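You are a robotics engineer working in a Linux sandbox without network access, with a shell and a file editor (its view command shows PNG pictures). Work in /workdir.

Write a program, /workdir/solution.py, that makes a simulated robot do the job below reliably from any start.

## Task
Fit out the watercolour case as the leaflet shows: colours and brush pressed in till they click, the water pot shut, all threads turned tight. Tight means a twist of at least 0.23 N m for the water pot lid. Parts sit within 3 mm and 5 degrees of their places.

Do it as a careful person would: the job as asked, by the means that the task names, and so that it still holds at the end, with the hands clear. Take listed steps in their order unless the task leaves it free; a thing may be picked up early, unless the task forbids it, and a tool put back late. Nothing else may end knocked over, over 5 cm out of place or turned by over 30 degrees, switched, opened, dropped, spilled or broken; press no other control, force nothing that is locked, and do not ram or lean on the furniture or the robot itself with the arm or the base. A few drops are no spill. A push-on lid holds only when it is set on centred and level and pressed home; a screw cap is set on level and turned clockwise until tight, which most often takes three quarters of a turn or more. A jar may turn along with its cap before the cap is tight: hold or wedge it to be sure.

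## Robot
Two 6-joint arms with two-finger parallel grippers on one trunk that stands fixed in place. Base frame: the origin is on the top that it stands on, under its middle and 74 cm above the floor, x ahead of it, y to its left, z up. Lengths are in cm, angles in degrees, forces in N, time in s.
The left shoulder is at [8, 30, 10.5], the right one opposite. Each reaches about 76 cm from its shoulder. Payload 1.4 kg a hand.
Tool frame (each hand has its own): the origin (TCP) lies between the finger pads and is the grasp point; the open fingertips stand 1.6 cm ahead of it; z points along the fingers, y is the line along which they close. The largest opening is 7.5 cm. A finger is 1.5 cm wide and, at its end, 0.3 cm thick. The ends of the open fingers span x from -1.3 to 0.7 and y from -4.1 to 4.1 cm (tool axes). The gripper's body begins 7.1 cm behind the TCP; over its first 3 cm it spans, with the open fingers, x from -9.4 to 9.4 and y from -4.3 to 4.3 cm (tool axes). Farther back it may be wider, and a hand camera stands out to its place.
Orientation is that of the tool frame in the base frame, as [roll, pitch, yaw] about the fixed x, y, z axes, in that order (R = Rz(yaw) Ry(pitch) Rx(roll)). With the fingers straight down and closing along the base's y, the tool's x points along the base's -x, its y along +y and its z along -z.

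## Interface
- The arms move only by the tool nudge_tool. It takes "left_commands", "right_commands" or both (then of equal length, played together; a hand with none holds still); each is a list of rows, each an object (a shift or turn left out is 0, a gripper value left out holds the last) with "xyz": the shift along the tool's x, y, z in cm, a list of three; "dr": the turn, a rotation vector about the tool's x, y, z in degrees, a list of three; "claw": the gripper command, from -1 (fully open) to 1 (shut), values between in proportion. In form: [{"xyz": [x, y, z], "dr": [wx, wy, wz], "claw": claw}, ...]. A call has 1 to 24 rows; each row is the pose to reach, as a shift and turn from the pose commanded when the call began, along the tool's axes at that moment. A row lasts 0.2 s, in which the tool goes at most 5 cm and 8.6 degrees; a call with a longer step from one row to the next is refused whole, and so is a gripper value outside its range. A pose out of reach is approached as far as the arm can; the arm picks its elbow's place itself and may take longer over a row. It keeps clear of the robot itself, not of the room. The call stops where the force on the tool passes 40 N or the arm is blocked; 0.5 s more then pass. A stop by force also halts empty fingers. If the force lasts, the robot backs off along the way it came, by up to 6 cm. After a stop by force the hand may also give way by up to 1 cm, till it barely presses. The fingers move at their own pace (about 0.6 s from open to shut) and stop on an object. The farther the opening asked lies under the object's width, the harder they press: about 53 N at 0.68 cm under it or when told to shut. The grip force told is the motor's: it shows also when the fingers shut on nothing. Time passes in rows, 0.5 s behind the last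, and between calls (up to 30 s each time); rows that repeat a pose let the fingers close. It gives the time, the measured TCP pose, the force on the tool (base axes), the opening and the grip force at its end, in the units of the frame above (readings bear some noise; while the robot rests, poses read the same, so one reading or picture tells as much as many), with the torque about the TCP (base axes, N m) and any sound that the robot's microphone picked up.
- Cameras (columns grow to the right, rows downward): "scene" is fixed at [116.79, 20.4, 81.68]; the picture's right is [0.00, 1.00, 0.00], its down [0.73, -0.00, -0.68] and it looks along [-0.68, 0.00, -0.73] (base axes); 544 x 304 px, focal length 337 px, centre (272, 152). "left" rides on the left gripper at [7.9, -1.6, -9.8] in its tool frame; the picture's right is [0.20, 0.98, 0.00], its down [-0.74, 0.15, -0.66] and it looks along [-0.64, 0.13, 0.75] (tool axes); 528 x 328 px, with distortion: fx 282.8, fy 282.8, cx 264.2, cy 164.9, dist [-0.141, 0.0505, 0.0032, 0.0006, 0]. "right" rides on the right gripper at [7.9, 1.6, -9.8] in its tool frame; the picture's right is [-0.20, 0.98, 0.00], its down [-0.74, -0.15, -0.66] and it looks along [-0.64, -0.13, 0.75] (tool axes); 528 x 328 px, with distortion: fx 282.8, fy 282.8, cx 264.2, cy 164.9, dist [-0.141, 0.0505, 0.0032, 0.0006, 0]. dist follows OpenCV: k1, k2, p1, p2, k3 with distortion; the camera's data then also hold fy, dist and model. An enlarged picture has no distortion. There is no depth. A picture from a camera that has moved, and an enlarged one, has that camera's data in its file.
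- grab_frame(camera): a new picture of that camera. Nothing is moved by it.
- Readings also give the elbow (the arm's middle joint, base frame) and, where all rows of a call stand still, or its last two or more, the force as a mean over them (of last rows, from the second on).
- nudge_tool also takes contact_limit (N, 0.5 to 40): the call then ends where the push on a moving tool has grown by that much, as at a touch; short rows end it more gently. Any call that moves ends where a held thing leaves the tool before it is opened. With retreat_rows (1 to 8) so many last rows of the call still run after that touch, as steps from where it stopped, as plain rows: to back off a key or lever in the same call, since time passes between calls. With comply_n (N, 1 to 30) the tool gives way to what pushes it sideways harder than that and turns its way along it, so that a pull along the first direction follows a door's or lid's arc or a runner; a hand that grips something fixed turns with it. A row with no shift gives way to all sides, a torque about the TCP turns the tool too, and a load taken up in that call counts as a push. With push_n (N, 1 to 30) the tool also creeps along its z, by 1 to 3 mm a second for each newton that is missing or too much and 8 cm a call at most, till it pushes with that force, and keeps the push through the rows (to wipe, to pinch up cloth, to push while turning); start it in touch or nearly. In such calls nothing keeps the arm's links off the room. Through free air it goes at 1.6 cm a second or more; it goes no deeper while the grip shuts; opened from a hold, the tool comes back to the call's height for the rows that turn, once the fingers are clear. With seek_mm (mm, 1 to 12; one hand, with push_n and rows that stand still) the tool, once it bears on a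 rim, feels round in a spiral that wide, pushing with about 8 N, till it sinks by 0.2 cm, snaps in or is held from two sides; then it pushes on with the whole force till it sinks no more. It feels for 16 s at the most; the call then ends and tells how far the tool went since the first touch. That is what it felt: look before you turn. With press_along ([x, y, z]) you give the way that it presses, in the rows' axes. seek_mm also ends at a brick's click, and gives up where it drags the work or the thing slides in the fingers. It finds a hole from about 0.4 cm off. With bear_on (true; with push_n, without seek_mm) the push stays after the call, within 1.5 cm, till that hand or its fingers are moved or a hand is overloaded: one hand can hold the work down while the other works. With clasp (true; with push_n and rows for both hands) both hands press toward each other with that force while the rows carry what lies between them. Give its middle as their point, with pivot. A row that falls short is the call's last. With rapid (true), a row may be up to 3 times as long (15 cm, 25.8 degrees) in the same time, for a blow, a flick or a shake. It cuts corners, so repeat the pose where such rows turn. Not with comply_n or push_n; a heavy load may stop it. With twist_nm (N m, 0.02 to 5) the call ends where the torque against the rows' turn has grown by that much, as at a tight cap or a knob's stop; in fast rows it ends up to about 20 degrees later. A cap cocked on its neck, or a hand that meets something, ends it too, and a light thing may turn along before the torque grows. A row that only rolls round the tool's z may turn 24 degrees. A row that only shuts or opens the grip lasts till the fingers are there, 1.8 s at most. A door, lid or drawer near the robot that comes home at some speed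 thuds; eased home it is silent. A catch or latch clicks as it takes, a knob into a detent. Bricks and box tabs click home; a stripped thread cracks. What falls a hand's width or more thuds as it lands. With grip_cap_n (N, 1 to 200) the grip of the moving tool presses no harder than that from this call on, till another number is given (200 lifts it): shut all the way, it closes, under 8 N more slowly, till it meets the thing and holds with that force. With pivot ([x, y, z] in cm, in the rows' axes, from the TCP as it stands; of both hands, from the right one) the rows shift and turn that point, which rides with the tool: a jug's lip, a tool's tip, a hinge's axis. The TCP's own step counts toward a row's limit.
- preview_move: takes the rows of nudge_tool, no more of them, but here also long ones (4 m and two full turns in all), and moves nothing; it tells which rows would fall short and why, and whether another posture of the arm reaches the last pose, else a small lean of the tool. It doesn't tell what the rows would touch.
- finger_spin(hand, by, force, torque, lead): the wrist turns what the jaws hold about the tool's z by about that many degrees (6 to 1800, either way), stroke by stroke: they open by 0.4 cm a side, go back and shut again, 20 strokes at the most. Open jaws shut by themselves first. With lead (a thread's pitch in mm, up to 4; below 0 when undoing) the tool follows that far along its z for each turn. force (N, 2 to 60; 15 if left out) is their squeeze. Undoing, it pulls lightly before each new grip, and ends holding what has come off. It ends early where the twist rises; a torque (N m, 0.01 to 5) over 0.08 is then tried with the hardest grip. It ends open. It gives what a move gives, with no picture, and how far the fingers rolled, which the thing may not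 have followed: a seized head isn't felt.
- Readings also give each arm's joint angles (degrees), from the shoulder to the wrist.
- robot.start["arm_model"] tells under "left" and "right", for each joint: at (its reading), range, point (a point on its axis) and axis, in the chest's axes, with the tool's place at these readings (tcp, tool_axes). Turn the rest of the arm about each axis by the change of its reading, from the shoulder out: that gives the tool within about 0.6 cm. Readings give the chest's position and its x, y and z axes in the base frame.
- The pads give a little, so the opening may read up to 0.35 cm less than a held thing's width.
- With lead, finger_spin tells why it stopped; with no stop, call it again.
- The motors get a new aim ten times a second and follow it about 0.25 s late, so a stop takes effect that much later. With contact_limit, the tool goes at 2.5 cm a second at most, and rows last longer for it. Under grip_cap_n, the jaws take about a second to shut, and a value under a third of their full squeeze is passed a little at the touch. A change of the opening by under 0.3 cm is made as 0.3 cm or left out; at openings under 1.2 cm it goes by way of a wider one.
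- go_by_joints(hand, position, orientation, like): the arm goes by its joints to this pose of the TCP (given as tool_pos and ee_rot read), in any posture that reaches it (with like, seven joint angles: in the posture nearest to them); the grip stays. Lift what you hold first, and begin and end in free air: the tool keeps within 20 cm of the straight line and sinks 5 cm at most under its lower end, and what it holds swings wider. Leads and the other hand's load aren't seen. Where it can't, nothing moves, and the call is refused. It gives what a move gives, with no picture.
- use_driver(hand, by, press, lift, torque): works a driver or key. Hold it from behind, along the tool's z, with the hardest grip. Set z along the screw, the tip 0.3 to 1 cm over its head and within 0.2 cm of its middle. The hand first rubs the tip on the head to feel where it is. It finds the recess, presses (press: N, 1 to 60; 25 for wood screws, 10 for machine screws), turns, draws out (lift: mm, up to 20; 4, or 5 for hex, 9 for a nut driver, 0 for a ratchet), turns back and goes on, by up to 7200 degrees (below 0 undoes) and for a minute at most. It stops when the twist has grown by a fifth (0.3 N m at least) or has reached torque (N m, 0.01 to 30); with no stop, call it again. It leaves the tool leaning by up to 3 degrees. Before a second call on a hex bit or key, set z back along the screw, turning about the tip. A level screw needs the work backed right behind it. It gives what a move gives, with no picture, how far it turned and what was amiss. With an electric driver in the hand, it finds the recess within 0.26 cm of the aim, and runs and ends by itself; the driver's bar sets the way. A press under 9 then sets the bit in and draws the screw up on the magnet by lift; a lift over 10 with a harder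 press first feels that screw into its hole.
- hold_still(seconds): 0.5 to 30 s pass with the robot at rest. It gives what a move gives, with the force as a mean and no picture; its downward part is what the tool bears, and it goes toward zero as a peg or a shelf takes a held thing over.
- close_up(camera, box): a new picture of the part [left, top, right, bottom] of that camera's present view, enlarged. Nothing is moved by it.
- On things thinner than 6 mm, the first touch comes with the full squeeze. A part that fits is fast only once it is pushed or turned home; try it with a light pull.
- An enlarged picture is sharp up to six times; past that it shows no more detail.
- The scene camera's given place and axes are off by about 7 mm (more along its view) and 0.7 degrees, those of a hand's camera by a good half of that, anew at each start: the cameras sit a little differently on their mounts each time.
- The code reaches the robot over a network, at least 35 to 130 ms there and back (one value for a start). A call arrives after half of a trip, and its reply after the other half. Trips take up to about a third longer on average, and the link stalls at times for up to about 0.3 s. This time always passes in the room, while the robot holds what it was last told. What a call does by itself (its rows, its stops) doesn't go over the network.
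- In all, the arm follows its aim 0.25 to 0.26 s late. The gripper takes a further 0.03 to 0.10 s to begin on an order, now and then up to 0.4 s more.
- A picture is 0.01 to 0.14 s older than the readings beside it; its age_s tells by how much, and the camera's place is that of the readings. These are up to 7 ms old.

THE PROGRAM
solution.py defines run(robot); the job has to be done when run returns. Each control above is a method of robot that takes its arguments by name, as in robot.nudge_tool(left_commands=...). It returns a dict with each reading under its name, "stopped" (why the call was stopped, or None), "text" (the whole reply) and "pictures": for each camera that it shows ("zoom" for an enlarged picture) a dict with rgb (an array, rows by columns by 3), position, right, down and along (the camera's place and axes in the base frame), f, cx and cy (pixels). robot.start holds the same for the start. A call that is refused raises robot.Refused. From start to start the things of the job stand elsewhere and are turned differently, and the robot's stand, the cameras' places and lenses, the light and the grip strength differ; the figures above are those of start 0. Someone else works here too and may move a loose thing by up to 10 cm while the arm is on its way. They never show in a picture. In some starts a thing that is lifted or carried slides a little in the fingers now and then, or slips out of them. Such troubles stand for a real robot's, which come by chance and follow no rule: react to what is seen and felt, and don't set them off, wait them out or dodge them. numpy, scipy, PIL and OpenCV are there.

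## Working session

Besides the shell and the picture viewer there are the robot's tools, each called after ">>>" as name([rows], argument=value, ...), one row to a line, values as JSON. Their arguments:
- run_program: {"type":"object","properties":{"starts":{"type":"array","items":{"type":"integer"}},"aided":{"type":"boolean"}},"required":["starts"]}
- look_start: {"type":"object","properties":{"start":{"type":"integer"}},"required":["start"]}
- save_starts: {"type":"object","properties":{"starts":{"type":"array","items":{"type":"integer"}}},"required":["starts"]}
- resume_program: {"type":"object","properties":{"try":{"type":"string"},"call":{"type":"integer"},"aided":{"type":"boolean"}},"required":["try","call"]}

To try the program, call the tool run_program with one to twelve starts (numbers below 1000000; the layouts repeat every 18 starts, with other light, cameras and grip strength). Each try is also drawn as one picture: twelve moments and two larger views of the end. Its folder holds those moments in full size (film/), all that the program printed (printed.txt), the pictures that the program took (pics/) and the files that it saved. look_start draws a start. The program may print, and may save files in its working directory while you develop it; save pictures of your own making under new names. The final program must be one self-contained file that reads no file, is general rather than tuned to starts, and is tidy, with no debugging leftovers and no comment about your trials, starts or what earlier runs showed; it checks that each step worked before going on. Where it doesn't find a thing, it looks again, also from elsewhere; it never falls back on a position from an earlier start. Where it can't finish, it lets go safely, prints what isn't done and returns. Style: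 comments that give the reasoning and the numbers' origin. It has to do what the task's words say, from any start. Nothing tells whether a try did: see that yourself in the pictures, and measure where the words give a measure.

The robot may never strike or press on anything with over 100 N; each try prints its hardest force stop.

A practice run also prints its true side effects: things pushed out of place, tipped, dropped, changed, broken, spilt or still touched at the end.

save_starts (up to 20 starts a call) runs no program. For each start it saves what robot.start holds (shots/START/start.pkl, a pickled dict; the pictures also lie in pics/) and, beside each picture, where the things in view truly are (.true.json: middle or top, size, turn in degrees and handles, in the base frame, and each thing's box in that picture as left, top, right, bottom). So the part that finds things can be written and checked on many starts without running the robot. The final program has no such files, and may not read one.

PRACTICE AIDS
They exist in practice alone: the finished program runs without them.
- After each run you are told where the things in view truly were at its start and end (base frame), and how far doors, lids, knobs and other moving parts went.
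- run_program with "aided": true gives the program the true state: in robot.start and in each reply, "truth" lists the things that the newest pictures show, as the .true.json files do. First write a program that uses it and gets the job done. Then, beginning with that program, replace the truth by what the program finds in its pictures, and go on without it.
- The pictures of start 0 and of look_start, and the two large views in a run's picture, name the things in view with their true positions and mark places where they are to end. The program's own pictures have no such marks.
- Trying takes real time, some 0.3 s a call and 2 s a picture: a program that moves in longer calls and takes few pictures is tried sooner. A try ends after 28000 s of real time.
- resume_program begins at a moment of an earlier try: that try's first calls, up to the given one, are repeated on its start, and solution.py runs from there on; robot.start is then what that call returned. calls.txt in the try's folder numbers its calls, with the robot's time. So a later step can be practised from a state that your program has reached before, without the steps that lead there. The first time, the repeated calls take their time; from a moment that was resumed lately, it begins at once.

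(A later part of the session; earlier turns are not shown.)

```bash
cd /workdir && cat src/g_world.py
```

```text
# ======================================================================================
# Knowing where things are
# ======================================================================================

TUCKED = np.array([0, -20, 108, 80, 0, 0])  # a posture with the hand 18 cm out from the waist and as high


class World:
    """The robot's hands, and the poses of the things by their names."""

    def __init__(self, robot):
        self.robot = Link(robot)
        self.hands = {side: Hand(self.robot, side) for side in MIRROR}
        self.hand, self.other = self.hands.values()
        self.things, self.lost_at = {}, {}
        self.round = ["lid", "pot"]  # till they make up the shut pot
        self.seated = set()  # what is in its place in the case
        self.held, self.in_hand = None, None  # the name of what the hand holds, and its pose in the tool frame
        self.view, self.seen = None, {}  # the hand's last picture, and the parts in it
        self.scene_error, self.table = np.eye(4), None

    # ---------------------------------------------------------------- moving about

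    @contextlib.contextmanager
    def other_hand(self):
        """Work with the other hand for a while."""
        self.hand, self.other, held, self.held = self.other, self.hand, self.held, None
        try:
            yield self.hand
        finally:
            self.hand, self.other, self.held = self.other, self.hand, held

    def space(self, opening=None, without=(), loaded=True):
        obstacles = [s for name, T in self.things.items() if name not in without for s in solids_of(name, T)]
        load = None
        if self.held and loaded:
            load = balls_of(self.held)
            load[:, :3] = carry(self.in_hand, load[:, :3])
        return Space(self.hand, self.hand.opening if opening is None else opening, obstacles,
                     None if "other arm" in without else self.other, load)

    def travel(self, q, margin=2.0):
        """Go to a posture by a clear way."""
        if leeway(q) < 0:
            raise Trouble("a place is out of the arm's reach")
        if self.hand.follow(self.space().route(self.hand.q, q, margin)):
            raise Trouble("the arm was stopped: " + self.hand.reply["stopped"])
        self.hand.learn()

    def tuck(self):
        """Fold the arm up, and turn it off the case if it is near."""
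        hand = self.hand
        Q = TUCKED + np.outer(np.arange(-110, 111, 10), np.eye(6)[0])
        beside = self.things["case"][:3, 3] + [0, -10 * np.sign(WAIST[hand.side][1]), 0]
        away = norm((forward(hand.base, Q)[:, :3, 3] - beside)[:, :2], axis=1)
        cost = 0.1 * np.abs(Q[:, 0] - hand.q[0]) + 10 * np.maximum(4 - self.space().gap(Q), 0) - np.minimum(away, 32)
        self.travel(Q[cost.argmin()], 3.0)

    def lookouts(self, point, distances, margin):
        """Clear postures that have the point in the camera's view, and how slantwise (degrees)."""
        hand = self.hand
        a, t, d = grid(np.arange(-100, 101, 25), [-20, 0, 15, 30, 45], distances)
        turn, tilt, roll, distance = np.c_[[a, t, 0 * a, d], grid([-15, 0, 15], [30, 45, 60], [-90, -60, 60, 90], distances)]
        T = tool(np.zeros(3), bearing(point - WAIST[hand.side]) + turn, tilt, roll)
        # This line of sight passes over the fingertips and lies in the picture's upper half.
        sight = np.array([-0.39, -0.1 * MIRROR[hand.side], 0.92])
        T[:, :3, 3] = point - (T[:, :3, :3] @ (CAMERA_IN_TOOL[hand.side] + distance[:, None] * sight)[..., None])[..., 0]
        Q, slant = inverse(hand.base, T), np.degrees(np.arccos(-(T[:, :3, :3] @ sight)[:, 2]))
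        good = (hand.room(Q) > 6) & (self.space().gap(Q) > margin)
        return Q[good], slant[good]

    def face(self, point, distances=(20, 26, 32), avoid=()):
        """Go to a handy posture, unlike those to avoid, that has a point in view; tells whether there is one."""
        for margin, reach in ((2.5, distances), (1.0, (*distances, 38, 46))):
            Q, slant = self.lookouts(point, reach, margin)
            if len(Q):
                eyes = carry(forward(self.hand.base, Q), CAMERA_IN_TOOL[self.hand.side])
                cost = np.abs(slant - 20) + 0.1 * norm(Q - self.hand.q, axis=1) + norm(eyes - point, axis=1)
                for q in avoid:
                    cost += np.maximum(60 - norm(Q - q, axis=1), 0)
                self.travel(Q[cost.argmin()])
                return True
        return False

    # ---------------------------------------------------------------- looking

    def hidden_from(self, view):
        """A test whether a point is out of the view's sight, or in a place where no loose part
        can be: the leaflet and the case's wells carry pictures of the parts."""
        screen, board = (solids_of(name, self.things[name])[0] for name in ("leaflet", "case"))

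        def hidden(point):
            sight = np.linspace(point, view.eye, int(min(norm(view.eye - point), 200)) + 2)
            return (distance(sight, screen).min() < -1 or distance(point * [1, 1, 0], board) < 0.3
                    or norm(point - WAIST[self.hand.side]) > 90)
        return hidden

    def sightings(self, views):
        """The loose parts that the views show, each at the pose that fits best."""
        found = []
        for view in views:
            hidden = self.hidden_from(view)
            found += [(COLOURS[paint.argmin()], T, paint.min()) for T, paint in find_blocks(view, hidden)]
            found += find_round(view, hidden, self.round) + [("brush", *f) for f in find_brush(view, hidden)]
        return {name: T for name, T, _ in sorted(found, key=lambda f: -f[2]) if name not in self.seated and name != self.held}

    def note(self, seen):
        for name, T in seen.items():
            # What was taken to lie on that very spot is not there.
            for other in [n for n in LOOSE if n in self.things and norm(self.things[n][:3, 3] - T[:3, 3]) < 1.5]:
                del self.things[other]
            self.things[name] = T
            if name == "brush" and T[2, 3] > REST_HEIGHT / 2:
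                self.things["rest"] = T @ level(0, 0, -T[2, 3])

    def look(self):
        """Take a picture with the hand, and note the parts in it."""
        self.view = self.hand.look()
        self.seen = self.sightings([self.view])
        self.note(self.seen)

    def search(self, name):
        """Look for a part: where it was last, with the fixed camera, then all round with the hand."""
        if name in self.things:
            self.lost_at[name] = self.things.pop(name)[:3, 3] * [1, 1, 0]
        near = self.lost_at.get(name, self.things["case"][:3, 3])
        if name in self.lost_at and self.face(near + UP, (28, 32)):
            self.look()
        if name not in self.things:
            self.note({n: T for n, T in self.sightings(self.scene_tiles(self.scene_view())).items() if n not in self.things})
        # The parts lie within 50 cm of the case, in front of the leaflet.
        spots = around(self.things["case"], 48, 8)[:, :3, 3] + UP
        away = norm(spots - WAIST[self.hand.side], axis=1)
        spots = spots[(away > 12) & (away < 78) & (spots[:, 0] > 3) & (norm(spots - self.things["case"][:3, 3], axis=1) < 50)
                      & (carry(inv(self.things["leaflet"]), spots)[:, 1] < 6)
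                      & (self.over_table(spots) > -14)]
        while name not in self.things and len(spots):
            k = norm(spots - near, axis=1).argmin()
            spot, spots = spots[k], np.delete(spots, k, 0)
            if self.face(spot, (28, 34)):
                self.look()
                open_view = self.view.pixels(spots)[:, 1] < 0.55 * self.view.size[1]  # the fingers hide the lower part
                spots = spots[~(self.view.shows(spots, 45) & open_view & (norm(spots - self.view.eye, axis=1) < 42))]
        if name not in self.things:
            raise Trouble(f"the {name} is nowhere to be seen")

    def move_case(self, T):
        for name in self.things.keys() & self.seated:
            self.things[name] = T @ inv(self.things["case"]) @ self.things[name]
        self.things["case"] = T

    def see_case(self, view):
        """Note the case's pose from a close view; tells whether that worked."""
        wells, sizes = well_colours(self.seated)
        case, score = find_case(view, self.things["case"], 1.2, 2.5, self.seated)
        anywhere, best = find_case(view, self.things["case"], 12, 30, self.seated)
        moved = best > max(score + 1, 3)
        case = anywhere if moved else self.things["case"]
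        shown = view.shows(carry(case, wells), 8)
        if shown.sum() < 2:
            return False
        fit = fit_patches(view, case, wells[shown], sizes[shown], (0.5, 0.5, 0.12, 0.3, 0.3, 2), 9 if moved else 7)
        if fit.agree.sum() < 30:
            return False
        self.move_case(fit.T)
        return True

    def look_at_case(self):
        """Find the case from above, and with the fixed camera if it is no longer there."""
        tried = []
        for _ in range(3):
            self.move_case(upright(self.things["case"]))
            if self.face(carry(self.things["case"], WELLS["pink"]), (24, 30), tried) and self.see_case(self.hand.look()):
                return
            tried.append(self.hand.q)
            case, score = find_case(self.scene_view(), self.things["case"], 20, 45, self.seated)
            if score > 2.4:
                self.move_case(case)
        raise Trouble("the case is not found")

    def scene_view(self, box=None):
        """The fixed camera's picture, or an enlarged part of it, with the arms marked."""
        view = View(self.robot.close_up(camera="scene", box=[int(v) for v in box])["pictures"]["zoom"] if box is not None
                    else self.robot.grab_frame(camera="scene")["pictures"]["scene"])
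        view.T = self.scene_error @ view.T
        for hand in self.hands.values():
            view.block(*arm_balls(hand.base, hand.q, hand_balls(hand.side, hand.opening)))
        return view

    def scene_tiles(self, scene):
        """Enlarged pictures, at 8 pixels per cm, of what the arm can reach; they overlap."""
        size = scene.size * min(scene.scale(self.things["case"][:3, 3]) / 8, 0.6)
        counts = np.ceil((scene.size - 0.2 * size) / (0.8 * size)).astype(int)
        tiles = []
        for corner in itertools.product(*(np.linspace(0, s, n) for s, n in zip(scene.size - size, counts))):
            spots = scene.on_plane(corner + size * np.array(grid([0.2, 0.5, 0.8], [0.2, 0.5, 0.8])).T, 0)
            if ((norm(spots - WAIST[self.hand.side], axis=1) < 75) & (spots[:, 0] > 8)).any():
                tiles.append(self.scene_view([*corner, *(corner + size)]))
        return tiles

    # ---------------------------------------------------------------- the start

    def calibrate(self):
        """Look at the case from postures that differ as much as they can, and fit the arm's errors
        such that all pictures agree on a case that lies on the table. Gives the pictures, and the
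        case's first and last pose in this arm's map."""
        hand, last = self.hand, self.things["case"]
        for distances, steepest in (((20, 24, 28), 48), ((22, 28, 36, 44), 62)):
            Q, slant = self.lookouts(carry(last, np.mean(list(WELLS.values()), axis=0)), distances, 3.5)
            Q, weight = Q[slant < steepest], np.array([2, 2, 2, 1, 1, 0.5])
            if len(Q) >= 20:
                break
        if len(Q) < 7:
            raise Trouble("no room to look at the case")
        chosen = [Q[norm(Q - np.median(Q, axis=0), axis=1).argmin()]]
        while len(chosen) < min(len(Q), 12):
            chosen.append(Q[norm((Q[:, None] - np.array(chosen)) * weight, axis=2).min(1).argmax()])
        sights, views, spare, chosen, split = [], [], chosen[7:], chosen[:7], 0
        while len(sights) < 7 + 2 * (split > 0) and chosen + spare and (sights or len(chosen) > 4):
            pool = chosen or spare
            self.travel(pool.pop(norm(np.array(pool) - hand.q, axis=1).argmin() if sights else 0), 3.0)
            self.robot.hold_still(seconds=0.5)  # till the errors are known, the moves can't be paced by them
            view = hand.look()
            case, score = find_case(view, last, 14, 30, self.seated)
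            fit = fit_patches(view, case, *well_colours(self.seated), (1.5, 1.5, 1.5, 5, 5, 5), 9)
            if score > 3.5 and fit.share > 0.5:
                sights.append((hand.read, hand.sense, inv(view.T) @ fit.T))
                views.append(view)
                # Someone may move the case meanwhile: try that between any two of the pictures.
                _, split, hand.errors, first, last = min(
                    (hand.fit(sights, split) for split in range(len(sights))), key=lambda f: f[0])
        if len(sights) < 5:
            raise Trouble("the hand's camera does not find the case")
        for view, (read, sense, _) in zip(views, sights):
            view.T = hand.camera(hand.errors, read, sense)
        return views, first, last

    def survey(self):
        """Find the things with the fixed camera, then with the arm that is nearer to the case."""
        self.scene_error = np.eye(4)
        scene = self.scene_view()
        # The camera's mount is off; the foot plates show by what angle.
        right, down = np.degrees(find_foot_plates(scene) / scene.f)
        self.scene_error = scene.T @ twist([0, 0, 0, down, -right, 0]) @ inv(scene.T)
        scene.T = self.scene_error @ scene.T
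        case = find_case(scene, level(35, 0), 50, 180)[0]
        self.hand, self.other = sorted(self.hands.values(), key=lambda h: norm(case[:3, 3] - WAIST[h.side]))
        # The leaflet stands about 24 cm behind the case; only if it isn't there, search the whole table.
        leaflet, match = find_leaflet([scene], around(case @ level(5, 24), 16, 2, 30, 6))
        if match < 0.4:
            leaflet = find_leaflet([scene], around(level(35, 0), 54, 3, 180, 12))[0]
        self.things = {"case": case, "leaflet": leaflet}
        self.note(self.sightings(self.scene_tiles(scene)))
        with self.other_hand():
            self.tuck()
        views, first, self.things["case"] = self.calibrate()
        # The fixed camera is off by more than the hand's, unless the case was moved in between.
        if norm(first[:3, 3] - case[:3, 3]) < 2.5:
            shift = pose(p=first[:3, 3] - case[:3, 3])
            self.things.update({name: shift @ T for name, T in self.things.items() if name != "case"})
            self.scene_error, scene.T = shift @ self.scene_error, shift @ scene.T
        # The arms have moved, so the fixed camera now sees other parts of the leaflet.
        self.things["leaflet"] = find_leaflet([scene, self.scene_view()], around(self.things["leaflet"], 10, 2, 18, 6))[0]
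        for view in views:
            self.note(self.sightings([view]))
        self.outline_table()
        for name in COLOURS + ["brush"] + self.round:
            if name not in self.things:
                with contextlib.suppress(Trouble):
                    self.search(name)
        self.outline_table()

    def over_table(self, points):
        """How far points lie inside the known part of the table."""
        return np.array([cv2.pointPolygonTest(self.table, plain(p[:2]), True) for p in points])

    def outline_table(self):
        """The table's edges are not known, but between the things that stand on it there is table."""
        corners = np.array(grid([-0.5, 0.5], [-0.5, 0.5], [0])).T
        self.table = cv2.convexHull(np.concatenate(
            [[T[:3, 3] for T in self.things.values()], carry(self.things["case"], corners * BOARD)]
            + [at + corners * [*FOOT_PLATE, 0] for at in WAIST.values()])[:, :2].astype(np.float32))
```

```bash
cd /workdir && cat src/h_job.py
```

```text
# ======================================================================================
# Taking things and setting them down
# ======================================================================================

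def grasp(azimuth, tilt, height):
    """Tool poses in a thing's frame: the pads on its middle, the fingertips this high over its foot."""
    T = tool(np.zeros(3), azimuth, tilt)
    lowest = (carry(T, FINGER[:, :3])[..., 2] - FINGER[:, 3]).min(-1)
    T[..., :3, 3] = -carry(T, [0, 0, 0.95])
    T[..., 2, 3] = height - lowest
    return T


def grasps_of(name):
    """The ways to grip a thing: tool poses in its frame, and its width between the fingers."""
    tilts = np.arange(-25, 56, 5)
    if name in COLOURS:
        # A block goes 0.5 cm into its well, and the fingertips have to stay clear of the board.
        azimuth, tilt = grid([0, 90, 180, 270], tilts)
        return grasp(azimuth, tilt, 0.9), np.where(azimuth % 180, BLOCK[0], BLOCK[1])
    if name == "brush":
        azimuth, tilt = grid([0, 180], tilts)
        return grasp(azimuth, tilt, 0.12), 0 * tilt + 2 * BRUSH_RADIUS
    azimuth, tilt = grid(np.arange(0, 360, 15), tilts)
    if name == "pot":
        return grasp(azimuth, tilt, 2.0), 0 * tilt + 2 * POT_RADIUS
    return grasp(azimuth, tilt, HEIGHTS[name] - LID_HEIGHT + 0.3), 0 * tilt + 2 * LID_RADIUS


def touches(point, azimuth, tilt, roll):
    """Tool poses in which the shut fingertips rest on a point."""
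    T = tool(np.zeros(3), azimuth, tilt, roll)
    tips = carry(T, [[x, y, 1.45] for x in (-0.35, 0.55) for y in (-0.25, 0.25)])
    T[..., :3, 3] = point - np.concatenate([tips[..., :2].mean(-2), tips[..., 2:].min(-2)], -1)
    return T


def tilt_of(T):
    return lean_of(T @ pose(FINGERS_DOWN))


class Handler(World):
    OPEN, RELEASE = 1.6, 0.7  # how much wider than a thing the fingers are to take it, and to let go
    RISE = 4.0  # the height over a grasp from which the camera sees the thing out of the fingers' shade

    def __init__(self, robot):
        super().__init__(robot)
        self.width, self.refused = 0.0, []  # what the fingers read on the thing; tool poses that didn't work

    def costs(self, poses, opening, without):
        """How awkward it is to bring the tool down to these poses; infinite where it can't be done."""
        Q = inverse(self.hand.base, np.array([poses, shifted(poses, self.RISE * UP)]))
        room = self.hand.room(Q).min(0)
        fine, coarse = np.full((2, len(poses)), -1.0)
        space = self.space(opening, without, loaded=False)
        fine[room > 2], coarse[room > 2] = np.minimum(*(space.gaps(q[room > 2]) for q in Q))
        cost = (np.maximum(1 - room / 20, 0) ** 2 * 3 + np.maximum(1 - coarse / 3, 0) ** 2 * 4
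                + np.maximum(1 - fine / 0.7, 0) * 2 + (tilt_of(poses) / 35) ** 2)
        refused = np.zeros(len(poses), bool)
        for T in self.refused:
            refused |= (norm(poses[:, :3, 3] - T[:3, 3], axis=1) < 1) & (norm(poses[:, :3, :3] - T[:3, :3], axis=(1, 2)) < 0.3)
        return np.where((fine > 0.1) & (coarse > 0.5) & ~refused, cost, np.inf)

    def plan(self, name, goals, steepest=90):
        """The best grasp with which a thing can be taken and also set down at one of the goals."""
        G, widths = grasps_of(name)
        cost = np.full(len(G), np.inf)
        for width in set(widths):
            ways = np.flatnonzero((widths == width) & (tilt_of(G) <= steepest))
            pick = self.costs(self.things[name] @ G[ways], width + self.OPEN, [name])
            ways, pick = ways[np.argsort(pick)[:16]], np.sort(pick)[:16]
            if pick[0] < np.inf:
                place = self.costs((goals @ G[ways, None]).reshape(-1, 4, 4), width + self.RELEASE, [name])
                cost[ways] = pick + 1.5 * place.reshape(len(ways), -1).min(1)
        return (G[cost.argmin()], widths[cost.argmin()]) if cost.min() < np.inf else None

    def best_goal(self, goals, steepest=90):
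        """The goal that the thing in the hand is set down at most easily, if any."""
        poses = goals @ inv(self.in_hand)
        cost = self.costs(poses, self.hand.opening + self.RELEASE, [self.held]) + np.where(tilt_of(poses) > steepest + 4, np.inf, 0)
        cost += 0.02 * norm(poses[:, :3, 3] - self.hand.pose[:3, 3], axis=1)
        return cost.argmin() if cost.min() < np.inf else None

    def free_spots(self, name, radius=4.5):
        """Poses on the bare table, with that much room, where the hand can reach straight down."""
        waist = WAIST[self.hand.side] * [1, 1, 0]
        out, angle = grid(np.arange(22, 41, 3), np.arange(-110, 111, 6))
        spots = waist + out[:, None] * heading(angle)
        spots = spots[self.over_table(spots) > 2.5]
        reach = 9.5 if name == "brush" else 0
        obstacles = self.space(without=[name]).obstacles + [MAST] + sum(COLUMNS.values(), [])
        room = np.min([distance(spots + 0.5 * UP, o) for o in obstacles], axis=0) - reach
        ease = np.minimum(room, radius + 2) - 0.1 * np.abs(norm(spots - waist, axis=1) - 31)
        chosen = []
        for k in np.argsort(-ease):
            if room[k] > min(radius, room.max() - 1) and all(norm(spots[k] - p) > 5 for p in chosen):
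                chosen.append(spots[k])
        return np.array([level(x, y, 0, yaw) for x, y, _ in chosen[:8] for yaw in range(0, 360, 30)])

    def hover(self, T):
        """Go to the place above a pose; tells whether the robot will let the tool down from there."""
        self.travel(inverse(self.hand.base, shifted(T, self.RISE * UP)))
        if self.hand.reaches(np.array([shifted(T, self.RISE * UP), T])):
            return True
        self.refused.append(T)
        return False

    def refind(self, name):
        """Find a thing precisely, in a new picture; tells whether it is where it was thought to be."""
        before = self.things[name]
        self.look()
        if name not in self.seen:
            view, spread = self.view, (1, 1, 0.1, 0.3, 0.3, 6)
            fit = (fit_block(view, before, spread, 10) if name in COLOURS else fit_brush(view, before, spread, 10)
                   if name == "brush" else fit_round(view, before, name, spread, 10))
            self.things[name] = before
            if fit.share < 0.6 or name in COLOURS and COLOURS[paint_of(view, fit.T).argmin()] != name:
                self.search(name)
                return False
            self.things[name] = level(*fit.T[:2, 3], before[2, 3], yaw_of(fit.T))
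        # Of the poses that look alike, keep the one that the grasp was planned for.
        after = self.things[name]
        turn = yaw_of(after) - yaw_of(before)
        turn = wrap(turn, 180) if name in COLOURS else wrap(turn) if name == "brush" else 0
        self.things[name] = level(*after[:3, 3], yaw_of(before) + turn)
        return norm(after[:3, 3] - before[:3, 3]) < 1.2 and abs(turn) < 8

    def approach(self, name, G):
        """Find a thing precisely and hover over the tool pose G of its frame; tells whether all is as planned."""
        top = carry(self.things[name], UP * HEIGHTS[name])
        sight = carry(self.things[name] @ G, CAMERA_IN_TOOL[self.hand.side]) + self.RISE * UP - top
        if sight[2] > 0.5 * norm(sight):
            return self.hover(self.things[name] @ G) and self.refind(name)
        # From a hand that leans far the camera only grazes the table, so look from higher up first.
        return self.face(top) and self.refind(name) and self.hover(self.things[name] @ G)

    def pick(self, name, G, width):
        hand = self.hand
        hand.grip = 1 - (width + self.OPEN) / 3.75
        if not self.approach(name, G):
            return
        T = self.things[name] @ G
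        if self.costs(T[None], width + self.OPEN, [name])[0] == np.inf:
            return
        if hand.settle(shifted(T, min(HEIGHTS[name], 3.0) * UP), 0.2) > 0.6 or hand.settle(T, 0.18) > 0.6:
            self.refused.append(T)
            raise Trouble(f"the fingers don't get round the {name}")
        hand.set_opening(0)
        if not -0.45 < hand.opening - width < 0.25:
            hand.set_opening(width + self.OPEN)
            raise Trouble(f"the grip missed the {name}")
        # The closing fingers have squared it and drawn it to their middle.
        off = untwist(inv(G) @ inv(self.things.pop(name)) @ hand.pose)
        self.held, self.in_hand, self.width = name, inv(G @ twist(off * [1, 0, 1, 0, 1, 0])), hand.opening
        self.rise()

    def rise(self, by=RISE):
        self.hand.move(shifted(self.hand.pose, by * UP))

    def let_go(self):
        name, hand = self.held, self.hand
        self.things[name], self.held = hand.pose @ self.in_hand, None
        hand.set_opening(hand.opening + 0.15 + self.RELEASE)
        self.rise()

    def still_held(self):
        """Whether the fingers still read the thing's width; if not, note where it was lost."""
        if self.held and self.hand.opening < self.width - 0.6:
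            self.lost_at[self.held], self.held = self.hand.pose[:3, 3] * [1, 1, 0], None
        return self.held is not None

    def see_load(self, view):
        """Things slide in the fingers at times."""
        name = self.held
        if not self.still_held():
            raise Trouble(f"the {name} has slipped out")
        if name != "brush":
            in_hand, strength = find_in_hand(view, self.hand.pose, name, self.in_hand)
            if strength > 0.35:
                self.in_hand = in_hand

    def set_down(self, spots):
        """Set the thing in the hand on the table, at one of these poses."""
        name, hand = self.held, self.hand
        for _ in range(4):
            k = self.best_goal(spots)
            if k is not None and self.hover(spots[k] @ inv(self.in_hand)):
                self.look()
                self.see_load(self.view)
                if self.best_goal(spots[k:k + 1]) is not None:
                    hand.settle(shifted(spots[k] @ inv(self.in_hand), 0.8 * UP), 0.3)
                    hand.follow(hand.line(shifted(spots[k] @ inv(self.in_hand), -0.15 * UP)), 0.15)
                    self.let_go()
                    self.things[name] = upright(self.things[name])
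                    return
        raise Trouble(f"no place to set the {name} down")

    def drag(self, name):
        """Draw a thing that can't be gripped to a better place, with the fingertips on its top."""
        hand, at = self.hand, self.things[name][:3, 3]
        top, out = UP * HEIGHTS[name], bearing(at - WAIST[hand.side])
        turn, tilt, roll = grid(np.arange(-180, 180, 15), np.arange(0, 76, 5), np.arange(-90, 91, 30))
        T = touches(at + top, out + turn, tilt, roll)
        cost = self.costs(T, 0, [name])
        # Its way has to be bare, and to end nearer to where the arm works best, 35 cm out.
        length, angle = grid([4, 8, 12, 16], out + np.arange(0, 360, 15))
        shifts = length[:, None] * heading(angle)
        obstacles = self.space(without=[name]).obstacles + [MAST] + sum(COLUMNS.values(), [])
        ways = at + 0.5 * UP + shifts[:, None] * np.linspace(0.25, 1, 8)[:, None]
        room = np.min([distance(ways, o) for o in obstacles], axis=0)
        gain = np.abs(norm((at + shifts - WAIST[hand.side])[:, :2], axis=1) - 35) - 2 * np.minimum(room[:, -1], 4)
        fair = (room.min(1) > 2.4) & (self.over_table(at + shifts) > 0)
        for shift in shifts[fair][np.argsort(gain[fair])]:
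            total = cost.copy()
            for part in (0.5, 1):
                total[total < np.inf] += self.costs(shifted(T[total < np.inf], part * shift), 0, [name])
            if total.min() < np.inf:
                break
        else:
            raise Trouble(f"the {name} is out of reach")
        hand.grip = 1
        if self.approach(name, inv(self.things[name]) @ T[total.argmin()]):
            start = shifted(T[total.argmin()], self.things[name][:3, 3] - at)
            hand.settle(shifted(start, 0.8 * UP), 0.2)
            hand.follow(hand.line(shifted(start, -0.8 * UP)), 0.15)  # the arm gives way by 1 cm to 4 N
            hand.follow(inverse(hand.base, between(shifted(start, -0.8 * UP), shifted(start, shift - 0.8 * UP), np.linspace(0.05, 1, 20))), 0.2)
            self.things[name] = shifted(self.things[name], (hand.pose[:3, 3] - start[:3, 3]) * [1, 1, 0])
            self.rise()

    def fetch(self, name, goals, steepest=90):
        """Get a thing into the hand such that it can be set at one of the poses that goals() gives,
        by way of the table if need be; gives that goal's number."""
        for _ in range(10):
            if self.held:
                k = self.best_goal(goals(), steepest) if self.held == name else None
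                if k is not None:
                    return k
                self.set_down(self.free_spots(self.held))
            if name not in self.things:
                self.search(name)
            plan = self.plan(name, goals(), steepest) or self.plan(name, self.free_spots(name))
            if plan:
                self.pick(name, *plan)
            else:
                self.drag(name)
        raise Trouble(f"the {name} can't be taken")
```

```bash
cd /workdir && cat src/i_job.py
```

```text
# ======================================================================================
# The job
# ======================================================================================

CLOCKWISE = np.arange(0, -360, -10)  # azimuths of the tool as it turns the lid
LID_GRASP = grasp(0.0, 0.0, 0.3)
STAND_OFF = pose(p=(0, 0, -10))  # where the second hand waits, from its hold on the pot
TIGHT = 0.36  # N m: the 0.23 that is asked, and three times the scatter of the reading


def longest_turn(possible):
    """The longest unbroken run of these azimuths."""
    lengths = np.cumprod([np.roll(possible, -k) for k in range(len(possible))], axis=0).sum(0)
    return CLOCKWISE[lengths.argmax()] + CLOCKWISE[:lengths.max()]


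class Job(Handler):
    def __init__(self, robot):
        super().__init__(robot)
        self.other_ready, self.twist = False, 0.0

    # ---------------------------------------------------------------- into the case

    def clicked(self):
        return any("snap" in sound or "click" in sound for sound in self.robot.heard)

    def press(self, forces):
        """Press down ever harder, till the click."""
        for force in forces:
            if self.clicked() or self.hand.bear([-force * UP] * 2):
                break
        self.hand.relax()

    def lay_in(self, name, seats, depth):
        """Fetch a part and lower it into one of its seats (poses in the case's frame), which begin
        that much higher. It ends with the part there, still held."""
        hand, (G, widths) = self.hand, grasps_of(name)
        # A hand that leans little sees and presses best.
        possible = self.costs((self.things["case"] @ seats[:2, None] @ G).reshape(-1, 4, 4), widths.min() + self.RELEASE, [name]) < np.inf
        if not possible.any():
            raise Trouble(f"the place of the {name} is out of reach")
        steepest = max(np.resize(tilt_of(G), len(possible))[possible].min() + 11, 31)
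        seat = seats[self.fetch(name, lambda: self.things["case"] @ seats, steepest)]

        def target(rise):
            return shifted(self.things["case"] @ seat @ inv(self.in_hand), rise * UP)

        for _ in range(4):
            aimed = target(0)
            if not self.hover(aimed):
                raise Trouble(f"the hand can't bring the {name} to its place")
            self.look()
            self.see_load(self.view)
            if not self.see_case(self.view):
                self.look_at_case()
                aimed = target(0)
                self.hover(aimed)
            if norm(target(0)[:3, 3] - aimed[:3, 3]) < 1:
                break
        if self.costs(target(0)[None], hand.opening + self.RELEASE, [name])[0] == np.inf:
            raise Trouble(f"the hand has no room at the place of the {name}")
        hand.settle(target(depth + 1.6), 0.2)
        for _ in range(3):
            hand.settle(target(depth + 0.4), 0.07)
            view = hand.look()
            self.see_load(view)
            self.see_case(view)
            if norm((target(0) - hand.pose)[:2, 3]) < 0.1:
                break
        self.robot.heard.clear()
        hand.follow(hand.line(target(0)), 0.2)
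        # A light push to each side in turn lets it slide off the lead-in; a firmer one, off the rim.
        for push, count in ((1.5, 4), (3.0, 8)):
            if not self.clicked():
                sides = push * heading(yaw_of(self.things["case"]) + np.repeat([0, 180, 90, 270, 45, 225, 135, 315][:count], 2))
                hand.bear(np.r_[sides, [[0, 0, 0]]] - 3 * UP)
            if self.clicked() or hand.pose[2, 3] - target(0)[2, 3] < 0.55 * depth:
                return seat
        raise Trouble(f"the {name} doesn't go into its place")

    def press_on_top(self, name, point):
        """Press a part that lies in its place with the shut fingertips."""
        hand = self.hand
        T = touches(point, *grid(np.arange(0, 360, 15), np.arange(0, 41, 5), [0]))
        cost = self.costs(T, 0, [name])
        hand.grip = 1
        if cost.min() == np.inf or not self.hover(T[cost.argmin()]):
            raise Trouble(f"the fingertips don't reach the {name}")
        hand.settle(shifted(T[cost.argmin()], 0.6 * UP), 0.15)
        hand.follow(hand.line(shifted(T[cost.argmin()], -0.2 * UP)), 0.15)
        self.press((5, 14, 19, 24, 30))
        self.rise()

    def click_in(self, name):
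        """Press a colour into its well, or the brush into its clips."""
        if name == "brush":
            seat = self.lay_in(name, level(*BRUSH_SEAT)[None], CLIP_TOP - BRUSH_SEAT[2])
        else:
            seat = self.lay_in(name, level(*WELLS[name], np.array([0, 180])), BOARD[2] - WELLS[name][2])
        self.press((8, 13, 18, 23))
        self.let_go()
        self.things[name] = self.things["case"] @ seat
        if not self.clicked():
            self.press_on_top(name, carry(self.things[name], UP * HEIGHTS[name]))
        if not self.clicked():
            raise Trouble(f"the {name} doesn't click")
        self.seated.add(name)

    def seat_pot(self):
        name = "shut pot"
        if self.held:  # it hangs askew after the twisting; the table squares it
            self.set_down(self.free_spots(name))
        seat = self.lay_in(name, level(*RING, np.arange(0, 360, 30)), RING_TOP - RING[2])
        self.hand.bear([-5 * UP] * 2)
        self.hand.relax()
        self.let_go()
        self.things[name] = self.things["case"] @ seat
        self.seated.add(name)

    # ---------------------------------------------------------------- the lid

    def ready_other_hand(self):
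        """Calibrate the other arm too. Both arms see the case, which ties their maps together."""
        self.tuck()
        with self.other_hand() as hand:
            hand.frame = np.eye(4)
            try:
                case = self.calibrate()[2]
            finally:
                self.tuck()
        self.look_at_case()
        frame = upright(self.things["case"]) @ inv(case)
        span = norm(carry(frame, WAIST[hand.side]) - WAIST[self.hand.side])
        if abs(span - norm(WAIST["left"] - WAIST["right"])) > 1.5 or abs(yaw_of(frame)) > 14:
            raise Trouble("the arms disagree on where the case is")
        hand.frame, self.other_ready = frame, True

    def turns_at(self, foot, without, height=LID_SHUT):
        """The azimuths through which the upright hand can turn a lid over this point."""
        poses = level(*(foot + height * UP), CLOCKWISE) @ LID_GRASP
        return self.costs(poses, 2 * LID_RADIUS + self.OPEN, without) < np.inf

    def regrip_lid(self, azimuths, height):
        """Open the fingers, turn back to the first of these azimuths, and shut them on the lid again."""
        hand = self.hand
        poses = level(*(hand.pose @ self.in_hand)[:2, 3], height, azimuths) @ LID_GRASP
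        hand.set_opening(2 * LID_RADIUS + self.OPEN)
        hand.follow(inverse(hand.base, poses[::-1]))
        hand.settle(poses[0], 0.12)
        hand.set_opening(0)
        if abs(hand.opening - self.width) > 0.3:
            raise Trouble("the grip missed the lid")

    def screw_lid(self):
        """Set the lid on the pot and run it down its thread. It ends with the shut pot in the hand."""
        hand = self.hand
        if "pot" not in self.things:
            self.search("pot")

        def turns(foot):
            return longest_turn(self.turns_at(foot, ["pot", "lid"]))

        if len(turns(self.things["pot"][:3, 3])) < 14:
            spots = self.free_spots("pot").reshape(-1, 12, 4, 4)
            room = np.array([len(turns(spot[0, :3, 3])) for spot in spots])
            spots = spots[room >= min(room.max(), 16)].reshape(-1, 4, 4)
            self.fetch("pot", lambda: spots)
            self.set_down(spots)

        def lid_at(height, azimuth):
            return level(*self.things["pot"][:2, 3], height, azimuth)

        self.fetch("lid", lambda: lid_at(LID_SET, CLOCKWISE[::3]), 1)
        self.in_hand = self.in_hand @ level(0, 0, 0, yaw_of(inv(self.in_hand) @ pose(FINGERS_DOWN)))
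        for _ in range(3):
            azimuths = turns(self.things["pot"][:3, 3])[1:-1]
            if len(azimuths) < 7:
                raise Trouble("no room to turn the lid")
            self.travel(inverse(hand.base, lid_at(11.5, azimuths[0]) @ inv(self.in_hand)))  # lower down, the lid hides the pot
            if self.refind("pot"):
                break
        else:
            raise Trouble("the pot doesn't stay in its place")
        self.see_load(self.view)
        hand.settle(lid_at(LID_SET + 1.8, azimuths[0]) @ inv(self.in_hand), 0.2)
        self.see_load(hand.look())
        hand.settle(lid_at(LID_SET + 0.6, azimuths[0]) @ inv(self.in_hand), 0.08)
        hand.follow(hand.line(lid_at(LID_SET - 0.1, azimuths[0]) @ inv(self.in_hand)), 0.15)
        # The thread takes a turn and a half. Pressed down with 16 N, the pot stands still for that
        # and then slips round on the table, at about 0.12 N m.
        turned = 0
        while turned < 640:
            if turned:
                self.regrip_lid(azimuths, max(LID_SET - PITCH * turned / 360, LID_SHUT))
                self.in_hand = inv(LID_GRASP)
            hand.bear([-6 * UP])
            way = level(*(hand.pose @ self.in_hand)[:3, 3], azimuths[1:]) @ inv(self.in_hand)
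            if hand.follow(inverse(hand.base, way), press=16):
                raise Trouble("turning the lid was stopped: " + hand.reply["stopped"])
            hand.relax()
            turned += azimuths[0] - azimuths[-1]
        # If the thread has taken, the pot comes along.
        del self.things["pot"]
        self.rise(8)
        self.look()
        if "pot" in self.seen:
            raise Trouble("the lid's thread has not taken")
        self.held, self.round, self.in_hand = "shut pot", ["shut pot"], self.in_hand @ level(0, 0, -LID_SHUT)

    def meeting(self):
        """A place in the air where the other hand can hold the pot from the side: the pot's foot,
        that hand's pose relative to it, and the azimuths through which this one can turn."""
        x, y, z, turn, tilt = grid(np.arange(20, 47, 4), np.arange(-28, 29, 4), [11, 14], [-20, 0, 20], [90, 98])
        feet = np.c_[x, y, z]
        azimuth = bearing(feet - WAIST[self.other.side]) + turn
        # Its fingertips reach 1.9 cm past the pot's axis, and keep 1.3 cm below the lid.
        holds = tool(feet + 1.3 * UP, azimuth, tilt) @ pose(p=(0, 0, 0.3))
        with self.other_hand():
            cost = self.costs(holds, 7.5, ["other arm"]) + self.costs(holds @ STAND_OFF, 7.5, [])
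        cost += (0.3 * z + 0.03 * norm(feet - self.hand.pose[:3, 3], axis=1) - (tilt / 35) ** 2 * 2
                 + 0.3 * np.maximum(norm(feet - WAIST[self.hand.side], axis=1) - 34, 0))
        cost[self.over_table(feet) < 2] = np.inf
        for k in np.argsort(cost)[:40]:
            # Within 100 degrees of its azimuth, the two hands stay clear of each other.
            azimuths = longest_turn(self.turns_at(feet[k], ["other arm"]) & (np.abs(wrap(CLOCKWISE - azimuth[k])) < 100))
            if cost[k] < np.inf and len(azimuths) >= 9:
                return feet[k], shifted(holds[k], -feet[k]), azimuths[1:]
        raise Trouble("no room for both hands at the pot")

    def tighten(self):
        """The table can't hold the pot against the twist that is asked, so the other hand does."""
        hand, name = self.hand, "shut pot"
        if not self.held:
            self.fetch(name, lambda: self.free_spots(name), 1)
            self.in_hand = self.in_hand @ level(0, 0, 0, yaw_of(inv(self.in_hand) @ pose(FINGERS_DOWN)))
        foot, hold, azimuths = self.meeting()
        with self.other_hand() as other:
            other.grip = -1
            self.travel(inverse(other.base, shifted(hold, foot) @ STAND_OFF))
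        try:
            self.travel(inverse(hand.base, level(*foot, azimuths[0]) @ inv(self.in_hand)))
            self.see_load(hand.look())
            # A turn in free air shows how much of the twist that is read is the wrist's own friction.
            hand.move(level(*foot, azimuths[1]) @ inv(self.in_hand))
            friction = hand.reply[hand.side + "_moment"][2]
            hold = shifted(hold, (hand.pose @ self.in_hand)[:3, 3])
            other.settle(hold @ pose(p=(0, 0, -4)), 0.3)
            other.settle(hold, 0.25)
            other.set_opening(0)
            DEBUG(self, ('gripped', friction))
            if not -0.45 < other.opening - 2 * POT_RADIUS < 0.25:
                raise Trouble("the other hand missed the pot")
            for stroke in range(8):
                if stroke:
                    self.regrip_lid(azimuths[1:], foot[2] + LID_SHUT)
                pot = hand.pose @ self.in_hand
                # The twist grows by about 0.07 N m in each of these steps.
                for angle in np.arange(5, azimuths[1] - azimuths[-1] + 1, 5):
                    if hand.follow(inverse(hand.base, pot @ level(0, 0, 0, -angle) @ inv(self.in_hand))):
                        raise Trouble("tightening was stopped: " + hand.reply["stopped"])
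                    self.twist = hand.reply[hand.side + "_moment"][2] - friction
                    DEBUG(self, angle)
                    if self.twist >= TIGHT:
                        break
                hand.relax()
                if self.twist >= TIGHT:
                    return
            raise Trouble("the lid doesn't get tight")
        finally:
            with self.other_hand():
                other.set_opening(7.5)
                other.move(other.pose @ STAND_OFF if norm(other.pose[:3, 3] - foot) < 8 else other.pose)
                self.tuck()

    # ---------------------------------------------------------------- the whole

    def recover(self):
        """Get the hand clear after a step has failed."""
        self.robot.hold_still(seconds=0.5)
        self.hand.aim = None
        self.still_held()
        if self.hand.pose[2, 3] < 8:
            self.rise()

    def attempt(self, step, *arguments):
        """Do a step, and again if it fails; tells whether it worked."""
        for _ in range(4):
            try:
                step(*arguments)
                return True
            except Trouble as trouble:
                print(f"{step.__name__}: {trouble}")
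                with contextlib.suppress(Trouble):
                    self.recover()
        return False

    def clear_off(self):
        if self.held:
            self.set_down(self.free_spots(self.held))
        self.tuck()


def run(robot):
    job = Job(robot)
    if not job.attempt(job.survey):
        print("Not done: the case was not found, so nothing is fitted.")
        return
    for name in ORDER + ["brush"]:
        job.attempt(job.click_in, name)
    if job.attempt(job.ready_other_hand) and job.attempt(job.screw_lid) and job.attempt(job.tighten):
        job.attempt(job.seat_pot)
    job.attempt(job.clear_off)
    undone = [name for name in ORDER + ["brush", "shut pot"] if name not in job.seated]
    print("Not in place: " + ", ".join(undone) if undone else "All parts are in place.")


def DEBUG(*a): pass
```

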